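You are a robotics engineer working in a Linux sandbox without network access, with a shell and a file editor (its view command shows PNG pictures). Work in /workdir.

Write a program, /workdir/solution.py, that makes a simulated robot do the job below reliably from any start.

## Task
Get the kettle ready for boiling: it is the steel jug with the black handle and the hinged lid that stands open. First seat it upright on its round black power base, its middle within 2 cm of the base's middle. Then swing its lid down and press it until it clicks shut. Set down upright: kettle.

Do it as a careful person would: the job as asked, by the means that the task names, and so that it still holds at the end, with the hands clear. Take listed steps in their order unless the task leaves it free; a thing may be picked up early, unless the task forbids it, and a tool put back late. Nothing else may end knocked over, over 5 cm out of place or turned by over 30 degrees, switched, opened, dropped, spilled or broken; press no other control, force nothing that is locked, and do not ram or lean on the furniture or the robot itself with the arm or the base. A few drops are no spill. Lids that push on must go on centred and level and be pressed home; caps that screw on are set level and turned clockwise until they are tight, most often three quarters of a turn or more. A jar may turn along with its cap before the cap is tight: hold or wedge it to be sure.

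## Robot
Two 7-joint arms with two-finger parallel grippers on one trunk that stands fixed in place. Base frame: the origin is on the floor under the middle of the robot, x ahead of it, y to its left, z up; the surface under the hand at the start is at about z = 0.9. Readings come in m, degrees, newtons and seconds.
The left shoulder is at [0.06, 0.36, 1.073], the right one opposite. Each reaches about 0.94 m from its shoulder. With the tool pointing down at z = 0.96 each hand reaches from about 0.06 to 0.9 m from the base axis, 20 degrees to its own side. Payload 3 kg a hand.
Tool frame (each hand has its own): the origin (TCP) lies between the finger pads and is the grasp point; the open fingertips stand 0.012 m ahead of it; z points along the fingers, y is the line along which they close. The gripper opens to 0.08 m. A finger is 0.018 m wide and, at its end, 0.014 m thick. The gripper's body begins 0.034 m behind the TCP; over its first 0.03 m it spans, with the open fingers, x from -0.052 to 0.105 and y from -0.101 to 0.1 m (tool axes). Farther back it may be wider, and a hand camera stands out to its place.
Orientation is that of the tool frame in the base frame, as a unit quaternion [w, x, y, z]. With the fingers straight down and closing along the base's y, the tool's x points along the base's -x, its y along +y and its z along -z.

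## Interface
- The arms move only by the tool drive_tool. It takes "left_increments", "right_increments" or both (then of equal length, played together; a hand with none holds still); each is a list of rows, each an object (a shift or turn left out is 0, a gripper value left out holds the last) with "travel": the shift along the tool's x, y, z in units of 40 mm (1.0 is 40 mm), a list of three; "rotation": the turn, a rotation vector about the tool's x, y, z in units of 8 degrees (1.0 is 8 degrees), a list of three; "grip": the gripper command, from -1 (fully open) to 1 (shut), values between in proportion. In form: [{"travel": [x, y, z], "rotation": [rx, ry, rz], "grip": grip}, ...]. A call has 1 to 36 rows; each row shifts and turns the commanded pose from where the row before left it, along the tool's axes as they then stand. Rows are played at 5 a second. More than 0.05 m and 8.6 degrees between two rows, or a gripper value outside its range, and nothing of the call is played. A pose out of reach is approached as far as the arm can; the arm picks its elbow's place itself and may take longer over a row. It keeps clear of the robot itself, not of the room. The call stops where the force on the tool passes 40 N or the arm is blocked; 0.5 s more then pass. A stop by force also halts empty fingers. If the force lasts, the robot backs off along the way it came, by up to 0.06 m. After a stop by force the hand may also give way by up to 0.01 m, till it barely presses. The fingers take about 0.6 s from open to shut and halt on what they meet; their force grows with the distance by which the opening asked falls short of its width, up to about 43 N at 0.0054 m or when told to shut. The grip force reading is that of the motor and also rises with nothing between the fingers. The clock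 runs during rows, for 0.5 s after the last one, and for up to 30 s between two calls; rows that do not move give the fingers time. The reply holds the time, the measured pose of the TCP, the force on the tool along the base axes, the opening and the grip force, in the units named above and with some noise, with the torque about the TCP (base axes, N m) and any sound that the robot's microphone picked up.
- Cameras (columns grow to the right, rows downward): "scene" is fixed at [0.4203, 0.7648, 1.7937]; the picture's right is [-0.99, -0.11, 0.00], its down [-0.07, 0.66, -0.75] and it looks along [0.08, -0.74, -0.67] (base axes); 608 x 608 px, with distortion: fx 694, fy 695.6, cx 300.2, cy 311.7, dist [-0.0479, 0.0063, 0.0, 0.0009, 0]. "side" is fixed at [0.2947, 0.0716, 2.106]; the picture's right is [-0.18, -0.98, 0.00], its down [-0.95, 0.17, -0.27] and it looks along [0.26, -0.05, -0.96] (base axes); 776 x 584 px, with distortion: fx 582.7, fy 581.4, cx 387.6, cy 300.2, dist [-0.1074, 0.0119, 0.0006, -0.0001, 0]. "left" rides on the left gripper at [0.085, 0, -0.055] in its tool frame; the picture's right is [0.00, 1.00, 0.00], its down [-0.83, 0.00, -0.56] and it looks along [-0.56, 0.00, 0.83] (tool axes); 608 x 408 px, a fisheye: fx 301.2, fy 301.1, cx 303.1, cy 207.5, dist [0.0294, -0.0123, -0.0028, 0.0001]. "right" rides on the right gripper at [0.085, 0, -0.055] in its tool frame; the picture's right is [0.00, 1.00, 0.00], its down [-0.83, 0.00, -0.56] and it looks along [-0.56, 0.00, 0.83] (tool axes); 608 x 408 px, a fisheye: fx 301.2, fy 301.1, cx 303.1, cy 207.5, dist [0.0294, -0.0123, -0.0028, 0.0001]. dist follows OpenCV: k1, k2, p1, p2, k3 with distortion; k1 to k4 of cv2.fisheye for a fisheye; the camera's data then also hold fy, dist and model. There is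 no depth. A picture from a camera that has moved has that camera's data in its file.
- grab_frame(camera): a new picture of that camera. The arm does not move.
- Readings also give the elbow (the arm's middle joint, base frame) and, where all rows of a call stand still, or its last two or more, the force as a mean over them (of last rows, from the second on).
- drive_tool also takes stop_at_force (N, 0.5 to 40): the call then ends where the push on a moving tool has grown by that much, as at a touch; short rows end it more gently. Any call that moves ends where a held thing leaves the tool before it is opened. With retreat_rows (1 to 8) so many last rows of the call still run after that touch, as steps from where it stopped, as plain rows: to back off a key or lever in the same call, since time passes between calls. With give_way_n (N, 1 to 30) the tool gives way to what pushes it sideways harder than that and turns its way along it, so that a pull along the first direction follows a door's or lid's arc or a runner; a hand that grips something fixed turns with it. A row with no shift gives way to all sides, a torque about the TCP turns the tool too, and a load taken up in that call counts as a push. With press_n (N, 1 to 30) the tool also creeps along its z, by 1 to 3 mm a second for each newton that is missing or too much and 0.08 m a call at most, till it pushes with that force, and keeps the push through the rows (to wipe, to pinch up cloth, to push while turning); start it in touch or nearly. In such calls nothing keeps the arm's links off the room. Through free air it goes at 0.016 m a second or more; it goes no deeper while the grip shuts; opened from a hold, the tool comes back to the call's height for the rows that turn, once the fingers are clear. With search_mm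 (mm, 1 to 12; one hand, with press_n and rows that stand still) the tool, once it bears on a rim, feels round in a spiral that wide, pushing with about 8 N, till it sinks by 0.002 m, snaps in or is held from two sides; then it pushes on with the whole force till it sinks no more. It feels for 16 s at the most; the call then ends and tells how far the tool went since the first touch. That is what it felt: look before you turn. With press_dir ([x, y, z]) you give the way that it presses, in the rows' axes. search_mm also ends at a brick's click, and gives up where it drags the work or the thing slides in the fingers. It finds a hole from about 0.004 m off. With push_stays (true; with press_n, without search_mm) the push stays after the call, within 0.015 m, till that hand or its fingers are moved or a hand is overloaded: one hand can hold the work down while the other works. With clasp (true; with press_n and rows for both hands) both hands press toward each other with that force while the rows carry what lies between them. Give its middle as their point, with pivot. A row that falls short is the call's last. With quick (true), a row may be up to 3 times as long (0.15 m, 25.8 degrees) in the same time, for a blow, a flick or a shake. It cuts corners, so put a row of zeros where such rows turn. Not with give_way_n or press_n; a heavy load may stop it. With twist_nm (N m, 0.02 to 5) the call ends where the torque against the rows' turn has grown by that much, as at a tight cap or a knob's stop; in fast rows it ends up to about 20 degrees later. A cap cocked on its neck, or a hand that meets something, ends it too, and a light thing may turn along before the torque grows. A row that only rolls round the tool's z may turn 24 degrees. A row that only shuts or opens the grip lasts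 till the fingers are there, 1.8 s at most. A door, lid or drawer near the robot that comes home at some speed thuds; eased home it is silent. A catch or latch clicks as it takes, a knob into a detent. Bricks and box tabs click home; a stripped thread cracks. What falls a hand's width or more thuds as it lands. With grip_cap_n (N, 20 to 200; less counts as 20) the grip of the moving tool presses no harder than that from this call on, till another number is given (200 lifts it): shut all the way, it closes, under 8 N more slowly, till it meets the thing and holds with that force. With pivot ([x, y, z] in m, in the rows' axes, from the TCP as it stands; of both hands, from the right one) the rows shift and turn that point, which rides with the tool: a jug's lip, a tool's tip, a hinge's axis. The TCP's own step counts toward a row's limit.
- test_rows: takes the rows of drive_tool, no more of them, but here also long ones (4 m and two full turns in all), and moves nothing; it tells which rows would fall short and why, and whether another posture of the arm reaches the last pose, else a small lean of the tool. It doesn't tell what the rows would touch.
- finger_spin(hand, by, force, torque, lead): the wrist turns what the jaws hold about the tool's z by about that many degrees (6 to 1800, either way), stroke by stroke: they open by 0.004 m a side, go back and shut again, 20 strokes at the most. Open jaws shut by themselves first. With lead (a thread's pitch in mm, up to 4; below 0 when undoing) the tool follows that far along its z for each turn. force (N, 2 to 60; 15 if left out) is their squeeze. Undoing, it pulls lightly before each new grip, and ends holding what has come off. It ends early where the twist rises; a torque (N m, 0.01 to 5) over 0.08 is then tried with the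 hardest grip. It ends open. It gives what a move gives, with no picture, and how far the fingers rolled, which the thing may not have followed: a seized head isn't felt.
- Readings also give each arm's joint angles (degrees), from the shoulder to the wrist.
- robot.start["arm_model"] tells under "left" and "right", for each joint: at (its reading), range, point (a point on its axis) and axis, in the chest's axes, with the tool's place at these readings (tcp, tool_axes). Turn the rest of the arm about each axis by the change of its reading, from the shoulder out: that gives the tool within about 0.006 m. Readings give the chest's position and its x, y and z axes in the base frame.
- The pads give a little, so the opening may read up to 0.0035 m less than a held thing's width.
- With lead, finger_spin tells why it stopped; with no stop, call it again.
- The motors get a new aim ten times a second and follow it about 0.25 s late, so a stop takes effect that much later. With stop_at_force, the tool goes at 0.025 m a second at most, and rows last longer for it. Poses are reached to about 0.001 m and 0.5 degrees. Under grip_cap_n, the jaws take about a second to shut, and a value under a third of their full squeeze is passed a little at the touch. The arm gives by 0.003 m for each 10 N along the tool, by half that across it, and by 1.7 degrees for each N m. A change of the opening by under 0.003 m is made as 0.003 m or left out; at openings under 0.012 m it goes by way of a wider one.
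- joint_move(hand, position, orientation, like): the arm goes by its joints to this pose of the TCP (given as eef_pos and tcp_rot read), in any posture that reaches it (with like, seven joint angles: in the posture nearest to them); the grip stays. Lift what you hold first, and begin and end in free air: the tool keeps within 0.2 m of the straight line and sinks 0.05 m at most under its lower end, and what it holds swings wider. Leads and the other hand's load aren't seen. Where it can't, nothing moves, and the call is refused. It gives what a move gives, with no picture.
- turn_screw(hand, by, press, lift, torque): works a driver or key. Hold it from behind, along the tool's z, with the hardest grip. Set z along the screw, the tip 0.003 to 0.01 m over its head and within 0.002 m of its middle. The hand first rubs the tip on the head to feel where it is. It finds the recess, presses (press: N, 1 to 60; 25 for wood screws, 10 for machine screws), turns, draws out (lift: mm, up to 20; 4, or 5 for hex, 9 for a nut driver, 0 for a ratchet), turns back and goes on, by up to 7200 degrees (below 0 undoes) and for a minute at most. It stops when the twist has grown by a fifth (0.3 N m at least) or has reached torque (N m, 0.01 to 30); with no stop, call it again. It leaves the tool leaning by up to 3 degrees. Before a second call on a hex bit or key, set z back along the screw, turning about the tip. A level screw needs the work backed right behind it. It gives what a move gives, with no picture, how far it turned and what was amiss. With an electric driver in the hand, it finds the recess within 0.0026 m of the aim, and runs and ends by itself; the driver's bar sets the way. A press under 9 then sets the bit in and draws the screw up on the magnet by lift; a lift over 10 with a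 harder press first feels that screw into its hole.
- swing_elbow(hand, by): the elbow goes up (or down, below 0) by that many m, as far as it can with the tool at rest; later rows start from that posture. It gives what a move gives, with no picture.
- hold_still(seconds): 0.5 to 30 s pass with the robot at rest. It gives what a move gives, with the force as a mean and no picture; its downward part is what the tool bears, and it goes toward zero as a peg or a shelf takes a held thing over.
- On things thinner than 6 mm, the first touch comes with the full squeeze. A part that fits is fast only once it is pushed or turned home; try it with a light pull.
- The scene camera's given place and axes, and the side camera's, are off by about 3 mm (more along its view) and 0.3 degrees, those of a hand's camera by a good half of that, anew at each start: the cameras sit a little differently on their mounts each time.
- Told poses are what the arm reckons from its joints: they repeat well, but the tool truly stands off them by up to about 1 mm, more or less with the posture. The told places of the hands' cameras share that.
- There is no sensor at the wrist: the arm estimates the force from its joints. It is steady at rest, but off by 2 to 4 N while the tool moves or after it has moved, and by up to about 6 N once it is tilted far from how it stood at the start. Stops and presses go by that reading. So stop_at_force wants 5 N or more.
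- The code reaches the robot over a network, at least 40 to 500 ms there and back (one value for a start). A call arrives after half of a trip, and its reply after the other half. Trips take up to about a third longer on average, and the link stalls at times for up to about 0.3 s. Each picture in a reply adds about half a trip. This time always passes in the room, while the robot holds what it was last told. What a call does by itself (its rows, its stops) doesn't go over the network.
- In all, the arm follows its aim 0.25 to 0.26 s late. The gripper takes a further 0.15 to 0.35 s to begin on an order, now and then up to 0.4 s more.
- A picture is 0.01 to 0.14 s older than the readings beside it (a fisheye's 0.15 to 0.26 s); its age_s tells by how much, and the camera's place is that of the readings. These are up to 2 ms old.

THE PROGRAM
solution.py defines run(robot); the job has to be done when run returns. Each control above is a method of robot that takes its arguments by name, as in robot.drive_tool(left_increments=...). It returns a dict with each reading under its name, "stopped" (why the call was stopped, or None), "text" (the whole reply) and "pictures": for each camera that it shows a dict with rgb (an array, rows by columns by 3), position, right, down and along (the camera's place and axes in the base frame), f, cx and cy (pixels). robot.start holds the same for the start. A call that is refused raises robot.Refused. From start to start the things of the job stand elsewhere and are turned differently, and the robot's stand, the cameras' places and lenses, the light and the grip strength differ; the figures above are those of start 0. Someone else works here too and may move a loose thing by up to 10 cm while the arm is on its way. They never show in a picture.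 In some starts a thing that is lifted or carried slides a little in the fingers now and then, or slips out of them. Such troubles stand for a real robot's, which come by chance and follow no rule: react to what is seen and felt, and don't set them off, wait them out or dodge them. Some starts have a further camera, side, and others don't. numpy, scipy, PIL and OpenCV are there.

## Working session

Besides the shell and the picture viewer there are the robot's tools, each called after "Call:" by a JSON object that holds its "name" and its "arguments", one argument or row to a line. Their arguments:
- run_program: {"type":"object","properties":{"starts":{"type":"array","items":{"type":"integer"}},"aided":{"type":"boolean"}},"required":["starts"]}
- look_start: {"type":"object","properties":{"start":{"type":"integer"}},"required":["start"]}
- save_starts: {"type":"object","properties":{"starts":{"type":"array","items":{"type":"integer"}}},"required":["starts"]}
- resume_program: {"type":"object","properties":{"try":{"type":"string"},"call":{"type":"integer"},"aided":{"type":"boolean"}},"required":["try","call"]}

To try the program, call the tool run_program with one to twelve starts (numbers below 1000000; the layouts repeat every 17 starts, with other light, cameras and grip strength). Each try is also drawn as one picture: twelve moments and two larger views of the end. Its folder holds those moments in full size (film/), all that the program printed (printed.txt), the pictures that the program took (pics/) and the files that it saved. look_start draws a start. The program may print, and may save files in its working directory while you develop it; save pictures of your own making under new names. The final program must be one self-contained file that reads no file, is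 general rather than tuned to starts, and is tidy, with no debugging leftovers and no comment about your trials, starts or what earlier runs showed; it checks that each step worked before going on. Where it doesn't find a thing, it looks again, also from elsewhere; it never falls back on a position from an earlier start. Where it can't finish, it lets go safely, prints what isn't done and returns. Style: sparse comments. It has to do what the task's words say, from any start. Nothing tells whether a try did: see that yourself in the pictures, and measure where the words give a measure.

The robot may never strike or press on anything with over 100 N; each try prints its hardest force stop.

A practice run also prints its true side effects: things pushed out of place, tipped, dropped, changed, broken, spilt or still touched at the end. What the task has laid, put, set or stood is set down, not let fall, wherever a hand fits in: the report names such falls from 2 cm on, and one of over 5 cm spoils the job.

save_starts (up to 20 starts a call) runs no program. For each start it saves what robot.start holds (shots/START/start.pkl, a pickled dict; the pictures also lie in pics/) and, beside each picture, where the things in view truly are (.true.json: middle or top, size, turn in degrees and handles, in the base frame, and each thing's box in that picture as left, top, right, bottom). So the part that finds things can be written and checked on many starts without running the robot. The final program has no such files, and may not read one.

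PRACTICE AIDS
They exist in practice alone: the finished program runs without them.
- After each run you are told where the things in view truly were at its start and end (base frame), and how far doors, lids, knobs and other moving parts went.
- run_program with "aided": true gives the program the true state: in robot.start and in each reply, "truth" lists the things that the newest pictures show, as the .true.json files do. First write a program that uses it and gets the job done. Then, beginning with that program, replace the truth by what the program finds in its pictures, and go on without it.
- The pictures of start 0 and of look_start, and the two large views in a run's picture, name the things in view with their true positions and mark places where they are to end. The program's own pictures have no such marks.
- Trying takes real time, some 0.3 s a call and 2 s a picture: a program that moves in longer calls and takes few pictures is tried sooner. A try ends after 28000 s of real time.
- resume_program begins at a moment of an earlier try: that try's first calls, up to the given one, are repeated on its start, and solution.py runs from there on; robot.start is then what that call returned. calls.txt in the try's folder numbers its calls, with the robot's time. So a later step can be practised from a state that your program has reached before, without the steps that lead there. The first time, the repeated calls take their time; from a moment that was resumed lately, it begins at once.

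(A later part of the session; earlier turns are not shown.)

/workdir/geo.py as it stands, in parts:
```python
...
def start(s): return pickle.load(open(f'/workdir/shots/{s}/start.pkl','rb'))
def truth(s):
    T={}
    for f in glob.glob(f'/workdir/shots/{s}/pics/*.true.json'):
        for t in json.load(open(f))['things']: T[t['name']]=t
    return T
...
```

View /tmp/c.png

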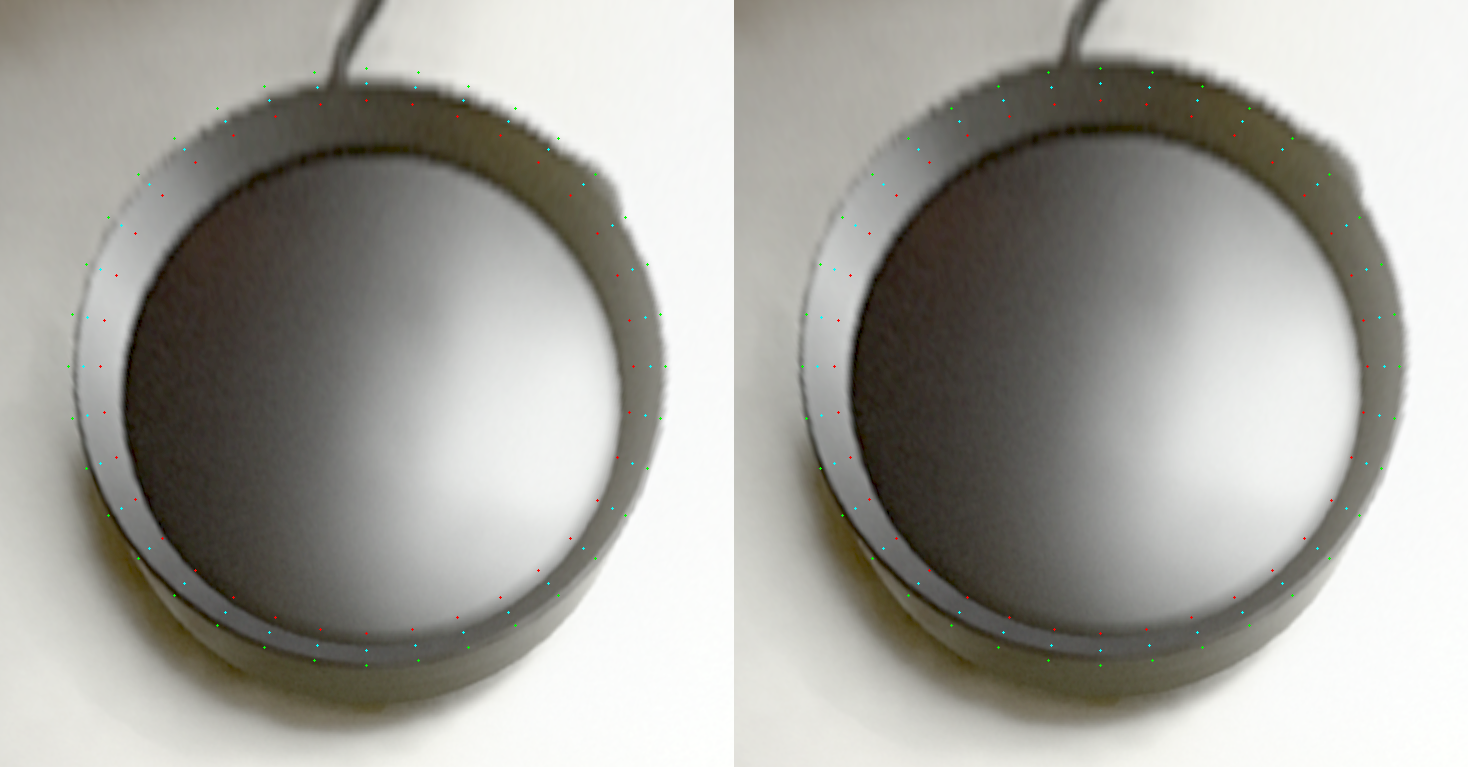

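```bash
cd /workdir
cat > p_motion.py <<'E'
import cv2
import numpy as np
from scipy.spatial.transform import Rotation

UP = np.array([0.0, 0.0, 1.0])
COUNTER = 0.9


class Trouble(Exception):
    pass


def unit(v):
    return v / (np.linalg.norm(v, axis=-1, keepdims=True) + 1e-12)


def heading(deg):
    a = np.radians(deg)
    return np.stack([np.cos(a), np.sin(a), np.zeros_like(a)], -1)


def azimuth(v):
    return np.degrees(np.arctan2(v[1], v[0]))


def wrap(deg):
    return (deg + 180) % 360 - 180


def turn(axis, deg):
    return Rotation.from_rotvec(np.asarray(axis, float) * np.radians(deg)).as_matrix()


def pointing(az, pitch, roll=0):
    """Tool axes for fingers that point along az, pitched down; unrolled, the camera is underneath."""
    level = np.column_stack([-UP, heading(az + 90), heading(az)])
    return turn(heading(az + 90), pitch) @ level @ turn(UP, roll)


class Arm:
    def __init__(self, start, hand):
        model = start["arm_model"][hand]
        chest, origin = np.array(start["chest axes"]).T, np.array(start["chest position"])
        self.zero = np.array(model["at"])
        self.low, self.high = np.array(model["range"]).T
        self.points = np.array(model["point"]) @ chest.T + origin
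        self.axes = unit(np.array(model["axis"]) @ chest.T)
        self.tcp = chest @ np.array(model["tcp"]) + origin
        self.tool = Rotation.from_matrix(chest @ np.array(model["tool_axes"]).T).as_matrix()
        self.shoulder = self.points[0]

    def forward(self, q):
        rot, shift = np.tile(np.eye(3), (len(q), 1, 1)), np.zeros((len(q), 3))
        points, axes = np.empty((len(q), 7, 3)), np.empty((len(q), 7, 3))
        for i in range(7):
            points[:, i], axes[:, i] = rot @ self.points[i] + shift, rot @ self.axes[i]
            rot = rot @ turn(self.axes[i], (q[:, i] - self.zero[i])[:, None])
            shift = points[:, i] - rot @ self.points[i]
        return rot @ self.tcp + shift, rot @ self.tool, points, axes

    def margins(self, poses, wrist):
        """Degrees left to the nearest joint limit at each pose, elbow up, from the given wrist posture."""
        goal, goal_rot = np.array([p for p, _ in poses]), np.array([r for _, r in poses])
        q = np.array([[azimuth(p - self.shoulder), 10, 0, 110, *wrist] for p in goal])
        free = [0, 1, 3, 4, 5, 6]
        for _ in range(50):
            tcp, rot, points, axes = self.forward(q)
            error = np.hstack([goal - tcp, 0.3 * Rotation.from_matrix(goal_rot @ rot.transpose(0, 2, 1)).as_rotvec()])
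            jac = np.concatenate([np.cross(axes, tcp[:, None] - points), 0.3 * axes], 2)[:, free]
            step = np.degrees(np.linalg.solve(jac @ jac.transpose(0, 2, 1) + 1e-4 * np.eye(6), jac @ error[..., None]))
            q[:, free] += step[..., 0] * np.minimum(1, 15 / (np.abs(step).max(1) + 1e-9))
        margin = np.minimum(q - self.low, self.high - q).min(1)
        return np.where(np.abs(error).max(1) < 1e-3, margin, -90.0)


class Body:
    def __init__(self, robot):
        self.robot = robot
        self.state = robot.start
        self.heard = ""
        self.arms = {hand: Arm(robot.start, hand) for hand in ("left", "right")}

    def call(self, control, **args):
        self.state = getattr(self.robot, control)(**args)
        self.heard += self.state["text"]
        debug_call(self, control, args)
        return self.state["stopped"]

    def pose(self, hand):
        w, x, y, z = self.state[hand + "_tcp_rot"]
        return np.array(self.state[hand + "_eef_pos"]), Rotation.from_quat([x, y, z, w]).as_matrix()

    def rows(self, hand, poses, step, spin):
        at, rot = self.pose(hand)
        rows = []
        for goal, goal_rot in poses:
            swing = Rotation.from_matrix(rot.T @ goal_rot).as_rotvec(degrees=True)
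            n = max(1, int(np.ceil(max(np.linalg.norm(goal - at) / step, np.linalg.norm(swing) / spin))))
            for _ in range(n):
                rows.append({"travel": (rot.T @ (goal - at) / n / 0.04).tolist(), "rotation": (swing / n / 8).tolist()})
                rot = rot @ turn(swing / n, 1)
            at = goal
        return rows

    def move(self, hand, *poses, step=0.03, spin=7.0, width=None, **options):
        """Drives through the poses; returns why it was stopped, or None."""
        rows = self.rows(hand, poses, step, spin)
        if width is not None:
            rows[0]["grip"] = 1 - width / 0.04
        for i in range(0, len(rows), 36):
            stopped = self.call("drive_tool", **{hand + "_increments": rows[i:i + 36]}, **options)
            if stopped:
                break
        debug_move(self, hand, poses[-1])
        return stopped

    def grip(self, hand, width):
        self.call("drive_tool", **{hand + "_increments": [{"grip": 1 - width / 0.04}] * 3})
        return self.state[hand + "_grip_width"]

    def force(self, hand):
        self.call("hold_still", seconds=0.5)
        return np.array(self.state[hand + "_wrist_force"])

    def look(self, *cameras):
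        return [debug_pic(self.robot.grab_frame(camera=name), name) for name in cameras]


E
cat > p_debug.py <<'E'
import json, sys
np.set_printoptions(precision=4, suppress=True, linewidth=200)
LOG = []
TRUTH = {}
def debug_call(b, control, args):
    s = b.state
    extra = [l for l in s['text'].split('\n') if not l.startswith(('t:', 'left_', 'right_', 'chest', 'right joints', 'left joints'))]
    if extra or s['stopped']: print('      !', control, s['stopped'], extra)
    if control != 'drive_tool' or all('travel' not in r for k in args if k.endswith('increments') for r in args[k]):
        print('     ', control[:5], 't', s['t'], 'F', s['right_wrist_force'], 'T', s['right_torque'], 'w', s['right_grip_width'], s['right_grasp_force'])
def debug_move(b, h, goal):
    p, R = b.pose(h); s = b.state; q = np.array(s[h + '_joint angles']); A = b.arms[h]
    print('   ', h[0], sys._getframe(2).f_code.co_name, 't', s['t'], np.round(p, 3), 'err %.1f %.1f' % (1000 * np.linalg.norm(p - goal[0]), np.degrees(Rotation.from_matrix(R.T @ goal[1]).magnitude())),
          'F', s[h + '_wrist_force'], 'w', s[h + '_grip_width'], 'q', np.round(q).astype(int), 'm %.0f' % np.minimum(q - A.low, A.high - q).min())
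def debug_pic(r, name):
    p = r['pictures'][name]
    for t in r.get('truth', []): TRUTH[t['name']] = t
    LOG.append({'cam': name, 'stage': sys._getframe(3).f_code.co_name + '/' + sys._getframe(2).f_code.co_name, 'truth': [t for t in r.get('truth', []) if 'kettle' in t['name'] or 'jug' in t['name']],
                'state': {k: v for k, v in r.items() if k.startswith(('left_', 'right_')) or k == 't'}})
    json.dump(LOG, open('log.json', 'w'))
    return p


E
cat > p_truth.py <<'E'
def true_kettle():
    k, l = TRUTH['kettle'], TRUTH['kettle lid']
    c, h = np.array(k['centre']), np.array(k['handles'][0])
    y = unit(np.array(l['axis']))
    # rigid fit on the centre, the handle point and the hinge
    M = np.array([[0.0312, 0, 0.098], [0.1245, 0, 0.113], [0.0612, 0, 0.199], [0.0612, 0.15, 0.199]])
    W = np.array([c, h, l['pivot'], np.array(l['pivot']) + 0.15 * y])
    R = Rotation.align_vectors(W - W.mean(0), M - M.mean(0))[0].as_matrix()
    p = W.mean(0) - R @ M.mean(0)
    print('  TRUE kettle', p, 'yaw %.1f tilt %.1f' % (azimuth(R[:, 0]), np.degrees(np.arccos(R[2, 2]))), 'foot', k['foot_top_z'][0], 'lid', l['now'])
    return p, R
def true_base():
    b = TRUTH['kettle base']
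    print('  TRUE base', b['centre'], b['tilt'], b['yaw'])
    return np.array([b['centre'][0], b['centre'][1], COUNTER])


E
cat > p_job0.py <<'E'
SLANT = 55
SEAT = 0.014
BAR = np.array([0.089, 0.0, 0.179])
HINGE = np.array([0.062, 0.0, 0.199])
GRIP_WRIST = (-135, 45, 55)


def upright(yaw):
    return turn(UP, yaw)


def bar_grip(at, rot):
    return at + rot @ BAR, rot @ pointing(180 - SLANT, 0, -90)


def back(pose, by):
    return pose[0] - by * pose[1][:, 2], pose[1]


def watch(b, target, side_of):
    at = np.array([np.clip(target[0] - 0.2, 0.28, 0.46), side_of, 1.33])
    d = target + UP * 0.1 - at
    b.move("left", (at, pointing(np.clip(azimuth(d), -80, 20), min(90, np.degrees(np.arctan2(-d[2], np.hypot(d[0], d[1]))) + 30))))


def easy_yaws(b, at):
    arm = b.arms["right"]
    yaws = azimuth(at - arm.shoulder) - 180 + SLANT - np.arange(5, 70, 5.0)
    poses = [bar_grip(at, upright(y)) for y in yaws]
    m = np.minimum(arm.margins(poses, GRIP_WRIST), arm.margins([back(p, 0.07) for p in poses], GRIP_WRIST))
    print('margins', np.round(yaws), np.round(m))
    return yaws, m


def turn_kettle(b, at, rot, goal):
    def pinch(yaw):
        return at + upright(yaw) @ np.array([0.1265, 0, 0.135]), pointing(yaw + 180, 45)
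    yaw = azimuth(rot[:, 0])
    far = back(pinch(yaw), 0.13)
    b.move("right", (np.array([*far[0][:2], 1.3]), pointing(yaw + 180, 70)), far)
    b.look("right", "left")
    at, rot = true_kettle(); yaw = azimuth(rot[:, 0])
    b.move("right", back(pinch(yaw), 0.05))
    b.look("right")
    at, rot = true_kettle(); yaw = azimuth(rot[:, 0])
    b.move("right", back(pinch(yaw), 0.05))
    b.move("right", pinch(yaw), step=0.01, stop_at_force=10)
    b.grip("right", 0)
    b.move("right", *[pinch(y) for y in np.linspace(yaw, goal, int(abs(goal - yaw) / 3) + 2)[1:]])
    b.grip("right", 0.08)
    b.move("right", back(pinch(goal), 0.11))
    b.look("right")
    return true_kettle()


def take(b, at, rot):
    yaw = azimuth(rot[:, 0])
    pose = bar_grip(at, upright(yaw))
    stage = at + upright(yaw) @ np.array([0.18, -0.08, 0.25])
    az = yaw + 180 - SLANT
    here, now = b.pose("right")
    way = [(np.array([*stage[:2], here[2]]), pointing(az, 70, -45))] if here[2] > 1.25 else []
    b.move("right", *way, (stage, pointing(az, 35, -90)), width=0.05)
    b.look("right", "left")
    at, rot = true_kettle(); pose = bar_grip(at, upright(azimuth(rot[:, 0])))
    b.move("right", back(pose, 0.065))
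    b.look("right", "left")
    at, rot = true_kettle(); pose = bar_grip(at, upright(azimuth(rot[:, 0])))
    b.move("right", back(pose, 0.05))
    b.move("right", pose, step=0.01, stop_at_force=10)
    b.look("right")
    b.force("right")
    b.grip("right", 0)
    b.move("right", (pose[0] + UP * 0.022, pose[1]), step=0.004)
    b.force("right")


def held(b):
    b.look("right", "left")
    at, rot = true_kettle()
    p, r = b.pose("right")
    return at, rot, lambda a, y: (a + upright(y) @ rot.T @ (p - at), upright(y) @ rot.T @ r)


def carry(b, base):
    at, rot, hand = held(b)
    yaws, m = easy_yaws(b, base + UP * 0.02)
    goal = yaws[np.argmax(np.minimum(m, 30))]
    yaw = azimuth(rot[:, 0])
    near = base + unit(np.array([at[0] - base[0], 0.3 * (at[1] - base[1]), 0])) * 0.19
    corner = np.array([min(at[0], near[0]), 0.5 * (near[1] + at[1]), COUNTER])
    low = UP * 0.015
    b.move("right", hand(np.array([*at[:2], COUNTER]) + low, yaw), hand(corner + low, yaw + 0.6 * wrap(goal - yaw)), hand(near + low, goal), step=0.015, spin=3)
    b.force("right")
    watch(b, base, max(base[1] + 0.36, 0.15))
    at, rot, hand = held(b)
    base = true_base()
    b.move("right", hand(near + UP * 0.033, goal), hand(base + UP * 0.033, goal), step=0.012, spin=3)
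    b.force("right")
    at, rot, hand = held(b)
    base = true_base()
    b.move("right", hand(base + UP * 0.028, goal), step=0.005, spin=2)
    for z in (0.022, 0.018, 0.015, 0.012, 0.009):
        b.move("right", hand(base + UP * z, goal), step=0.002)
        if b.force("right")[2] > -2: break
    held(b)
    b.grip("right", 0.05)
    b.move("right", back(b.pose("right"), 0.07), step=0.012)
    b.look("right", "left")
    true_base()
    return true_kettle()


def close_lid(b, at, rot):
    az = azimuth(at - b.arms["right"].shoulder)
    tool = pointing(az, 30, 180)
    corners = np.array([[x, y, 0.012] for x in (-0.009, 0.009) for y in (-0.006, 0.006)]) @ tool.T
    def push(angle, gap=0.0):
        lid = rot @ turn([0, 1, 0], angle)
        normal = lid[:, 2]
        knob = at + rot @ HINGE + lid @ np.array([-0.074, 0, 0.031])
        tip = tool[:, 2] * 0.012
        return knob - tip + normal * (gap + tip @ normal - (corners @ normal).min()), tool
    here, now = b.pose("right")
    stage = at + rot @ np.array([0.17, -0.05, 0.28])
    gaz = azimuth(now[:, 2])
    b.move("right", (here - now[:, 2] * 0.02 + UP * 0.04, pointing(gaz, 15, -90)), (stage, pointing(gaz, 35, -110)), (stage, tool), width=0)
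    b.move("right", push(82, 0.04))
    b.look("right", "left"); true_kettle()
    for a0, a1 in ((82, 65), (65, 45), (45, 25), (25, 10)):
        b.move("right", *[push(a) for a in np.linspace(a0, a1, 5)], step=0.01)
        b.force("right")
        b.look("left"); true_kettle()
    for gap in (0.004, 0.0, -0.003, -0.006, -0.009, -0.012):
        stopped = b.move("right", push(0, gap), step=0.002)
        b.force("right")
        if stopped or 'click' in b.heard: break
    b.look("left"); true_kettle()
    b.move("right", push(0, 0.03), (push(0, 0.07)[0] - heading(az) * 0.08, tool), step=0.015)
    b.look("right", "left"); true_kettle(); true_base()


def run(robot):
    b = Body(robot)
    for t in robot.start['truth']: TRUTH[t['name']] = t
    at, rot = true_kettle()
    base = true_base()
    watch(b, at, at[1] + 0.25)
    yaws, m = easy_yaws(b, at)
    yaw = azimuth(rot[:, 0])
    if np.interp(yaw, yaws[::-1], m[::-1], -90, -90) < 8:
        at, rot = turn_kettle(b, at, rot, yaws[np.argmax(np.minimum(m, 22))])
    take(b, at, rot)
    at, rot = carry(b, base)
    close_lid(b, at, rot)
E
cat p_motion.py p_debug.py p_truth.py p_job0.py > solution.py; python3 - <<'E'
exec(open('/workdir/solution.py').read())
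from geo import start,truth
class R: pass
for s in range(17):
    r=R(); r.start=start(s); b=Body(r); TRUTH.update(truth(s))
    at,rot=true_kettle(); easy_yaws(b,at); easy_yaws(b,np.array([*TRUTH['kettle base']['centre'][:2],0.92]))
E
```

```text
  TRUE kettle [0.49   0.1804 0.9001] yaw -90.0 tilt 0.0 foot 0.9 lid 82.0
margins [ -79.  -84.  -89.  -94.  -99. -104. -109. -114. -119. -124. -129. -134. -139.] [-18.  -9.   1.  10.  18.  27.  29.  31.  35.  39.  43.  48.  54.]
margins [-116. -121. -126. -131. -136. -141. -146. -151. -156. -161. -166. -171. -176.] [-16.  -5.   5.  14.  22.  30.  37.  44.  50.  56.  61.  65.  64.]
  TRUE kettle [0.702  0.0192 0.9003] yaw -90.0 tilt 0.3 foot 0.9 lid 82.0
margins [ -99. -104. -109. -114. -119. -124. -129. -134. -139. -144. -149. -154. -159.] [-17.  -8.   2.  11.  19.  27.  35.  41.  44.  48.  53.  58.  64.]
margins [-124. -129. -134. -139. -144. -149. -154. -159. -164. -169. -174. -179. -184.] [-17.  -7.   3.  12.  21.  29.  36.  43.  49.  55.  59.  65.  70.]
  TRUE kettle [0.581  0.0784 0.9001] yaw -90.0 tilt 0.0 foot 0.9 lid 82.0
margins [ -90.  -95. -100. -105. -110. -115. -120. -125. -130. -135. -140. -145. -150.] [-18.  -9.   1.  10.  18.  26.  27.  30.  33.  37.  42.  47.  52.]
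margins [-124. -129. -134. -139. -144. -149. -154. -159. -164. -169. -174. -179. -184.] [-18.  -8.   1.  11.  19.  28.  31.  33.  36.  40.  45.  50.  56.]
  TRUE kettle [0.621  0.2824 0.9001] yaw -90.0 tilt 0.0 foot 0.9 lid 82.0
margins [ -81.  -86.  -91.  -96. -101. -106. -111. -116. -121. -126. -131. -136. -141.] [-16.  -5.   5.  14.  22.  30.  37.  44.  50.  55.  60.  63.  59.]
margins [-117. -122. -127. -132. -137. -142. -147. -152. -157. -162. -167. -172. -177.] [-22. -11.  -0.   6.   6.   7.   8.  11.  15.  19.  24.  29.  33.]
  TRUE kettle [0.621  0.2632 0.9003] yaw -90.0 tilt 0.3 foot 0.9 lid 82.0
margins [ -82.  -87.  -92.  -97. -102. -107. -112. -117. -122. -127. -132. -137. -142.] [-16.  -6.   4.  13.  22.  29.  37.  43.  49.  55.  60.  65.  62.]
margins [-117. -122. -127. -132. -137. -142. -147. -152. -157. -162. -167. -172. -177.] [-15.  -3.   8.  18.  27.  35.  42.  48.  53.  58.  55.  52.  47.]
  TRUE kettle [ 0.463  -0.1396  0.9001] yaw -90.0 tilt 0.0 foot 0.9 lid 82.0
margins [-101. -106. -111. -116. -121. -126. -131. -136. -141. -146. -151. -156. -161.] [-29. -14. -11. -14. -15. -15. -11.  -6.  -1.   4.   8.  12.  17.]
margins [-112. -117. -122. -127. -132. -137. -142. -147. -152. -157. -162. -167. -172.] [-16.  -6.   5.  14.  22.  30.  37.  44.  50.  56.  61.  65.  65.]
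  TRUE kettle [0.402  0.1234 0.9001] yaw -90.0 tilt 0.0 foot 0.9 lid 82.0
margins [ -75.  -80.  -85.  -90.  -95. -100. -105. -110. -115. -120. -125. -130. -135.] [-21. -10.  -1.   9.   9.  10.  12.  15.  18.  23.  27.  33.  37.]
margins [-117. -122. -127. -132. -137. -142. -147. -152. -157. -162. -167. -172. -177.] [-16.  -6.   4.  13.  22.  30.  37.  43.  50.  55.  60.  65.  68.]
  TRUE kettle [0.522  0.2512 0.9003] yaw -90.0 tilt 0.3 foot 0.9 lid 82.0
margins [ -77.  -82.  -87.  -92.  -97. -102. -107. -112. -117. -122. -127. -132. -137.] [-17.  -7.   2.  11.  19.  27.  35.  42.  48.  52.  57.  62.  69.]
margins [-109. -114. -119. -124. -129. -134. -139. -144. -149. -154. -159. -164. -169.] [-16.  -6.   4.  13.  22.  29.  37.  43.  50.  55.  60.  65.  69.]
  TRUE kettle [0.443  0.0174 0.9001] yaw -90.0 tilt 0.0 foot 0.9 lid 82.0
margins [ -85.  -90.  -95. -100. -105. -110. -115. -120. -125. -130. -135. -140. -145.] [-23. -11.  -1.  -0.  -0.   1.   3.   6.  10.  15.  20.  24.  28.]
margins [-125. -130. -135. -140. -145. -150. -155. -160. -165. -170. -175. -180. -185.] [-19.  -9.   1.  10.  19.  24.  25.  28.  31.  35.  39.  45.  50.]
  TRUE kettle [0.49   0.1562 0.9003] yaw -90.0 tilt 0.3 foot 0.9 lid 82.0
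margins [ -80.  -85.  -90.  -95. -100. -105. -110. -115. -120. -125. -130. -135. -140.] [-19.  -9.   0.  10.  18.  24.  26.  28.  31.  35.  40.  45.  51.]
margins [-105. -110. -115. -120. -125. -130. -135. -140. -145. -150. -155. -160. -165.] [-17.  -7.   2.  11.  20.  28.  36.  42.  45.  49.  54.  59.  65.]
  TRUE kettle [0.654  0.3172 0.9003] yaw -90.0 tilt 0.3 foot 0.9 lid 82.0
margins [ -81.  -86.  -91.  -96. -101. -106. -111. -116. -121. -126. -131. -136. -141.] [-15.  -4.   6.  16.  25.  33.  39.  46.  51.  57.  57.  53.  49.]
margins [-109. -114. -119. -124. -129. -134. -139. -144. -149. -154. -159. -164. -169.] [-16.  -6.   4.  13.  22.  29.  37.  43.  50.  55.  60.  65.  68.]
  TRUE kettle [0.504  0.1714 0.9001] yaw -90.0 tilt 0.0 foot 0.9 lid 82.0
margins [ -80.  -85.  -90.  -95. -100. -105. -110. -115. -120. -125. -130. -135. -140.] [-18.  -9.   1.  10.  18.  27.  29.  32.  35.  39.  44.  49.  55.]
margins [-119. -124. -129. -134. -139. -144. -149. -154. -159. -164. -169. -174. -179.] [-18.  -8.   1.  10.  19.  27.  28.  31.  34.  38.  42.  48.  53.]
  TRUE kettle [0.575  0.2742 0.9003] yaw -90.0 tilt 0.3 foot 0.9 lid 82.0
margins [ -79.  -84.  -89.  -94.  -99. -104. -109. -114. -119. -124. -129. -134. -139.] [-16.  -6.   3.  12.  21.  29.  36.  43.  49.  55.  60.  65.  65.]
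margins [-123. -128. -133. -138. -143. -148. -153. -158. -163. -168. -173. -178. -183.] [-19.  -9.   1.  10.  19.  23.  25.  27.  30.  34.  39.  44.  49.]
  TRUE kettle [ 0.516  -0.1338  0.9003] yaw -90.0 tilt 0.3 foot 0.9 lid 82.0
margins [-104. -109. -114. -119. -124. -129. -134. -139. -144. -149. -154. -159. -164.] [-25. -12.  -4.  -5.  -5.  -5.  -2.   1.   6.  11.  16.  20.  24.]
margins [-125. -130. -135. -140. -145. -150. -155. -160. -165. -170. -175. -180. -185.] [-18.  -8.   1.  11.  19.  28.  31.  33.  36.  40.  45.  50.  56.]
  TRUE kettle [0.634  0.2362 0.9003] yaw -90.0 tilt 0.3 foot 0.9 lid 82.0
margins [ -84.  -89.  -94.  -99. -104. -109. -114. -119. -124. -129. -134. -139. -144.] [-16.  -6.   4.  13.  21.  29.  36.  43.  49.  55.  60.  65.  64.]
margins [-106. -111. -116. -121. -126. -131. -136. -141. -146. -151. -156. -161. -166.] [-16.  -4.   6.  16.  24.  32.  39.  45.  51.  56.  61.  61.  57.]
  TRUE kettle [0.505  0.1952 0.9003] yaw -90.0 tilt 0.3 foot 0.9 lid 82.0
margins [ -79.  -84.  -89.  -94.  -99. -104. -109. -114. -119. -124. -129. -134. -139.] [-18.  -8.   1.  10.  19.  27.  33.  35.  38.  42.  47.  52.  58.]
margins [-121. -126. -131. -136. -141. -146. -151. -156. -161. -166. -171. -176. -181.] [-16.  -6.   4.  14.  22.  30.  37.  44.  50.  55.  61.  65.  65.]
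  TRUE kettle [ 0.503  -0.1136  0.9001] yaw -90.0 tilt 0.0 foot 0.9 lid 82.0
margins [-101. -106. -111. -116. -121. -126. -131. -136. -141. -146. -151. -156. -161.] [-25. -12.  -4.  -5.  -6.  -5.  -3.   1.   5.  10.  15.  19.  23.]
margins [-123. -128. -133. -138. -143. -148. -153. -158. -163. -168. -173. -178. -183.] [-17.  -8.   2.  11.  20.  28.  36.  40.  43.  47.  52.  57.  63.]
```

Call:
{"name": "run_program", "arguments": {
  "starts": [0,8],
  "aided": true
}}

```text
start 0: the program ran to its end; ended at 302 s after 98 calls; force stops 0; side effects: none; picture: runs/005_start0/film.png
truly, at the start (base frame, m): kettle middle [0.49, 0.149, 0.998], turned -90.0 degrees; kettle base middle [0.868, -0.157, 0.911], turned -132.0 degrees; kettle lid middle [0.491, 0.128, 1.156], turned to 82.0 degrees (shut 0.0, open 82.0); snaps glass middle [0.802, 0.301, 1.509], turned -90.0 degrees; snaps glass middle [0.804, 0.371, 1.509], turned -87.0 degrees; snaps glass middle [0.8, 0.09, 1.509], turned -92.0 degrees; snaps glass middle [0.801, 0.233, 1.509], turned -84.0 degrees; snaps glass middle [0.799, 0.44, 1.509], turned -98.0 degrees
truly, at the end (base frame, m): kettle middle [0.498, 0.152, 0.998], turned -94.0 degrees; kettle base middle [0.868, -0.157, 0.911], turned -132.0 degrees; kettle lid middle [0.497, 0.13, 1.156], turned to 81.8 degrees (shut 0.0, open 82.0); kettle switch middle [0.4, 0.135, 0.922], turned to 0.0 degrees (shut 0.0, open 14.0); snaps glass middle [0.801, 0.233, 1.509], turned -84.0 degrees; snaps glass middle [0.804, 0.158, 1.509], turned -104.0 degrees; snaps glass middle [0.802, 0.301, 1.509], turned -90.0 degrees; vacuum jug stopper middle [0.8, 0.205, 1.128], turned -90.0 degrees; snaps glass middle [0.8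, 0.09, 1.509], turned -92.0 degrees; snaps glass middle [0.804, 0.371, 1.509], turned -87.0 degrees
truly, parts that move: kettle lid turns from 0 (shut) to 82 (open) degrees: 82 at the start, 81.8 to 82 on the way, 81.8 at the end; kettle switch turns from 0 (shut) to 14 (open) degrees: 0 at the start, 0 to 0 on the way, 0 at the end; dishwasher dial turns from 0 (shut) to 120 (open) degrees: 0 at the start, 0 to 0 on the way, 0 at the end; right corkscrew wing turns from 0 (shut) to 130 (open) degrees: -0 at the start, -0 to -0 on the way, -0 at the end; corkscrew frame slides from 0 (shut) to 30 (open) mm: -0 at the start, -0 to -0 on the way, -0 at the end; left corkscrew wing turns from 0 (shut) to 130 (open) degrees: -0 at the start, -0 to -0 on the way, -0 at the end; last sliding hook slides from -25 (shut) to 25 (open) mm: 0 at the start, 0 to 0 on the way, 0 at the end; seventh sliding hook slides from -25 (shut) to 25 (open) mm: 0 at the start, 0 to 0 on the way, 0 at the end
m would meet the other arm; short by 0.008 m and 7.0 degrees)']
    r close_lid t 108.7 [ 0.474 -0.056  1.184] err 221.8 172.2 F [0.6, -0.1, 1.1] w 0.0 q [-83 -34 116  82 -17 117  13] m 48
      hold_ t 110.2 F [0.5, -0.2, 1.1] T [0.27, -0.06, -0.09] w 0.0 32.5
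  TRUE kettle [0.5001 0.1831 0.9   ] yaw -94.1 tilt 0.1 foot 0.9 lid 81.8
      ! drive_tool None ['right hand out of reach, approached as far as the arm can: row 1 (row 1: the arm would meet the other arm; short by 0.009 m and 7.0 degrees)']
    r close_lid t 112.1 [ 0.474 -0.056  1.184] err 238.2 172.2 F [0.7, -0.3, 1.2] w 0.0 q [-83 -34 116  82 -17 117  13] m 48
      hold_ t 113.5 F [0.8, -0.2, 1.1] T [0.27, -0.06, -0.11] w 0.0 32.7
  TRUE kettle [0.5001 0.1831 0.9   ] yaw -94.1 tilt 0.1 foot 0.9 lid 81.8
    r close_lid t 143.6 [ 0.463 -0.059  1.179] err 249.7 163.1 F [0.1, -0.8, 0.6] w 0.0 q [-99 -24 139  81 -20 122  30] m 25
      hold_ t 145.0 F [0.0, -0.8, 0.5] T [0.31, -0.08, 0.04] w 0.0 32.4
    r close_lid t 174.1 [ 0.462 -0.06   1.179] err 252.1 161.5 F [-0.5, -0.6, 0.3] w 0.0 q [-100  -24  139   81  -18  122   31] m 25
      hold_ t 175.6 F [-0.2, -0.6, 0.2] T [0.23, -0.12, -0.02] w 0.0 33.2
    r close_lid t 204.8 [ 0.462 -0.06   1.179] err 252.5 161.5 F [-0.2, -0.8, 0.1] w 0.0 q [-100  -24  139   81  -18  122   31] m 25
      hold_ t 206.3 F [-0.2, -0.6, 0.2] T [0.24, -0.13, -0.03] w 0.0 32.5
    r close_lid t 235.6 [ 0.462 -0.06   1.179] err 252.9 161.5 F [-0.2, -0.6, 0.3] w 0.0 q [-100  -24  139   81  -18  122   31] m 25
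      hold_ t 237.0 F [-0.3, -0.7, 0.2] T [0.26, -0.14, -0.01] w 0.0 32.6
    r close_lid t 266.3 [ 0.462 -0.06   1.179] err 253.4 161.5 F [-0.3, -0.6, 0.3] w 0.0 q [-100  -24  139   81  -18  122   31] m 25
      hold_ t 267.7 F [-0.2, -0.5, 0.4] T [0.25, -0.11, 0.0] w 0.0 33.1
    r close_lid t 297.0 [ 0.462 -0.06   1.179] err 254.0 161.5 F [-0.2, -0.7, 0.2] w 0.0 q [-100  -24  139   81  -18  122   31] m 25
      hold_ t 298.4 F [-0.2, -0.6, 0.2] T [0.23, -0.13, -0.01] w 0.0 33.1
  TRUE kettle [0.5001 0.1831 0.9   ] yaw -94.1 tilt 0.1 foot 0.9 lid 81.8
      ! drive_tool None ['right hand out of reach, approached as far as the arm can: row 1 (row 1: the arm would meet the other arm; short by 0.01 m and 7.0 degrees)']
    r close_lid t 300.3 [ 0.462 -0.06   1.179] err 189.4 161.5 F [-0.4, -0.8, 0.2] w 0.0 q [-100  -24  139   81  -18  122   31] m 25
  TRUE kettle [0.5001 0.1831 0.9   ] yaw -94.1 tilt 0.1 foot 0.9 lid 81.8
  TRUE base [0.868, -0.157, 0.911] 0 -132.0

start 8: the program ran to its end; ended at 164 s after 86 calls; force stops 0; side effects: kettle lid is still touched; picture: runs/005_start8/film.png
truly, at the start (base frame, m): kettle middle [0.443, -0.014, 0.998], turned -90.0 degrees; kettle base middle [0.725, -0.298, 0.911], turned 27.0 degrees; kettle lid middle [0.444, -0.035, 1.156], turned to 82.0 degrees (shut 0.0, open 82.0); snaps glass middle [0.801, 0.133, 1.509], turned -84.0 degrees; snaps glass middle [0.802, 0.201, 1.509], turned -90.0 degrees; snaps glass middle [0.804, 0.058, 1.509], turned -104.0 degrees; snaps glass middle [0.803, 0.271, 1.509], turned -87.0 degrees; vacuum jug stopper middle [0.8, 0.105, 1.128], turned -90.0 degrees; glass cupboard door middle [0.67, 0.166, 1.764], turned to 0.0 degrees (shut 0.0, open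 100.0)
truly, at the end (base frame, m): kettle middle [0.409, 0.005, 0.998], turned -137.0 degrees; kettle base middle [0.725, -0.298, 0.911], turned 27.0 degrees; kettle lid middle [0.398, -0.006, 1.155], turned to 76.2 degrees (shut 0.0, open 82.0); kettle switch middle [0.326, 0.059, 0.922], turned to 0.0 degrees (shut 0.0, open 14.0); snaps glass middle [0.801, 0.133, 1.509], turned -84.0 degrees; snaps glass middle [0.802, 0.201, 1.509], turned -90.0 degrees; snaps glass middle [0.804, 0.058, 1.509], turned -104.0 degrees; vacuum jug stopper middle [0.8, 0.105, 1.128], turned -90.0 degrees; snaps glass middle [0.803, 0.271, 1.509], turned -87.0 degrees
truly, parts that move: kettle lid turns from 0 (shut) to 82 (open) degrees: 82 at the start, 76.2 to 82 on the way, 76.2 at the end; glass cupboard door turns from 0 (shut) to 100 (open) degrees: 0 at the start, 0 to 0 on the way, 0 at the end; kettle switch turns from 0 (shut) to 14 (open) degrees: 0 at the start, 0 to 0 on the way, 0 at the end; dishwasher dial turns from 0 (shut) to 120 (open) degrees: 0 at the start, 0 to 0 on the way, 0 at the end; dishwasher start button slides from 0 (shut) to 4 (open) mm: -0 at the start, -0 to -0 on the way, -0 at the end; dishwasher power button slides from 0 (shut) to 4 (open) mm: -0 at the start, -0 to -0 on the way, -0 at the end; right corkscrew wing turns from 0 (shut) to 130 (open) degrees: -0 at the start, -0 to -0 on the way, -0 at the end; corkscrew frame slides from 0 (shut) to 30 (open) mm: -0 at the start, -0 to -0 on the way, -0 at the end
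 m and 2.0 degrees)']
    r close_lid t 78.6 [ 0.381 -0.117  1.19 ] err 135.7 37.7 F [-0.4, -1.3, -0.1] w 0.0 q [ -20  -99   65  166  117   43 -208] m 0
      hold_ t 79.8 F [-0.4, -1.4, -0.1] T [0.41, -0.18, -0.24] w 0.0 23.8
  TRUE kettle [0.4346 0.0252 0.8998] yaw -134.7 tilt 0.2 foot 0.9 lid 81.9
      ! drive_tool None ['right hand out of reach, approached as far as the arm can: row 1 (row 1: joint 2, 7 at its end (1 is at the shoulder); short by 0.006 m and 2.0 degrees)']
    r close_lid t 80.9 [ 0.382 -0.112  1.19 ] err 146.6 36.9 F [-1.3, -1.7, 0.6] w 0.0 q [ -21  -99   65  165  117   43 -209] m 0
      hold_ t 82.1 F [-1.2, -2.0, 0.3] T [0.39, -0.12, -0.2] w 0.0 23.4
  TRUE kettle [0.4346 0.0252 0.8998] yaw -134.7 tilt 0.2 foot 0.9 lid 81.9
    r close_lid t 100.0 [ 0.39  -0.045  1.181] err 91.4 27.1 F [-0.7, -3.5, -0.1] w 0.0 q [ -26  -99   66  157  113   52 -209] m 0
      hold_ t 101.1 F [-0.6, -3.5, -0.1] T [0.44, -0.23, -0.12] w 0.0 23.6
    r close_lid t 111.9 [ 0.39  -0.045  1.181] err 93.0 27.1 F [-0.7, -3.4, -0.2] w 0.0 q [ -26  -99   66  157  113   52 -209] m 0
      hold_ t 113.0 F [-0.8, -3.5, -0.3] T [0.46, -0.23, -0.12] w 0.0 23.4
    r close_lid t 124.0 [ 0.39  -0.045  1.181] err 94.2 27.1 F [-0.8, -3.4, -0.4] w 0.0 q [ -26  -99   66  157  113   52 -209] m 0
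      hold_ t 125.1 F [-0.8, -3.4, -0.3] T [0.46, -0.23, -0.14] w 0.0 23.5
    r close_lid t 136.1 [ 0.39  -0.045  1.181] err 95.5 27.1 F [-0.8, -3.3, -0.4] w 0.0 q [ -26  -99   66  157  113   52 -209] m 0
      hold_ t 137.2 F [-0.8, -3.3, -0.4] T [0.44, -0.25, -0.13] w 0.0 22.8
    r close_lid t 148.3 [ 0.39  -0.045  1.181] err 96.9 27.1 F [-0.7, -3.3, -0.5] w 0.0 q [ -26  -99   66  157  113   52 -209] m 0
      hold_ t 149.5 F [-0.8, -3.5, -0.4] T [0.44, -0.22, -0.11] w 0.0 23.2
    r close_lid t 160.8 [ 0.39  -0.045  1.181] err 98.4 27.1 F [-0.7, -3.4, -0.5] w 0.0 q [ -26  -99   66  157  113   52 -209] m 0
      hold_ t 162.0 F [-0.6, -3.3, -0.5] T [0.45, -0.24, -0.12] w 0.0 23.1
  TRUE kettle [0.4318 0.0261 0.9   ] yaw -137.0 tilt 0.2 foot 0.9 lid 76.2
      ! drive_tool None ['right hand out of reach, approached as far as the arm can: row 1 (row 1: joint 2, 7 at its end (1 is at the shoulder); short by 0.014 m and 5.0 degrees)']
    r close_lid t 163.1 [ 0.39  -0.045  1.181] err 36.8 27.1 F [-0.7, -3.3, -0.6] w 0.0 q [ -26  -99   66  157  113   52 -209] m 0
  TRUE kettle [0.4318 0.0261 0.9   ] yaw -137.0 tilt 0.2 foot 0.9 lid 76.2
  TRUE base [0.725, -0.298, 0.911] 0 27.0
```

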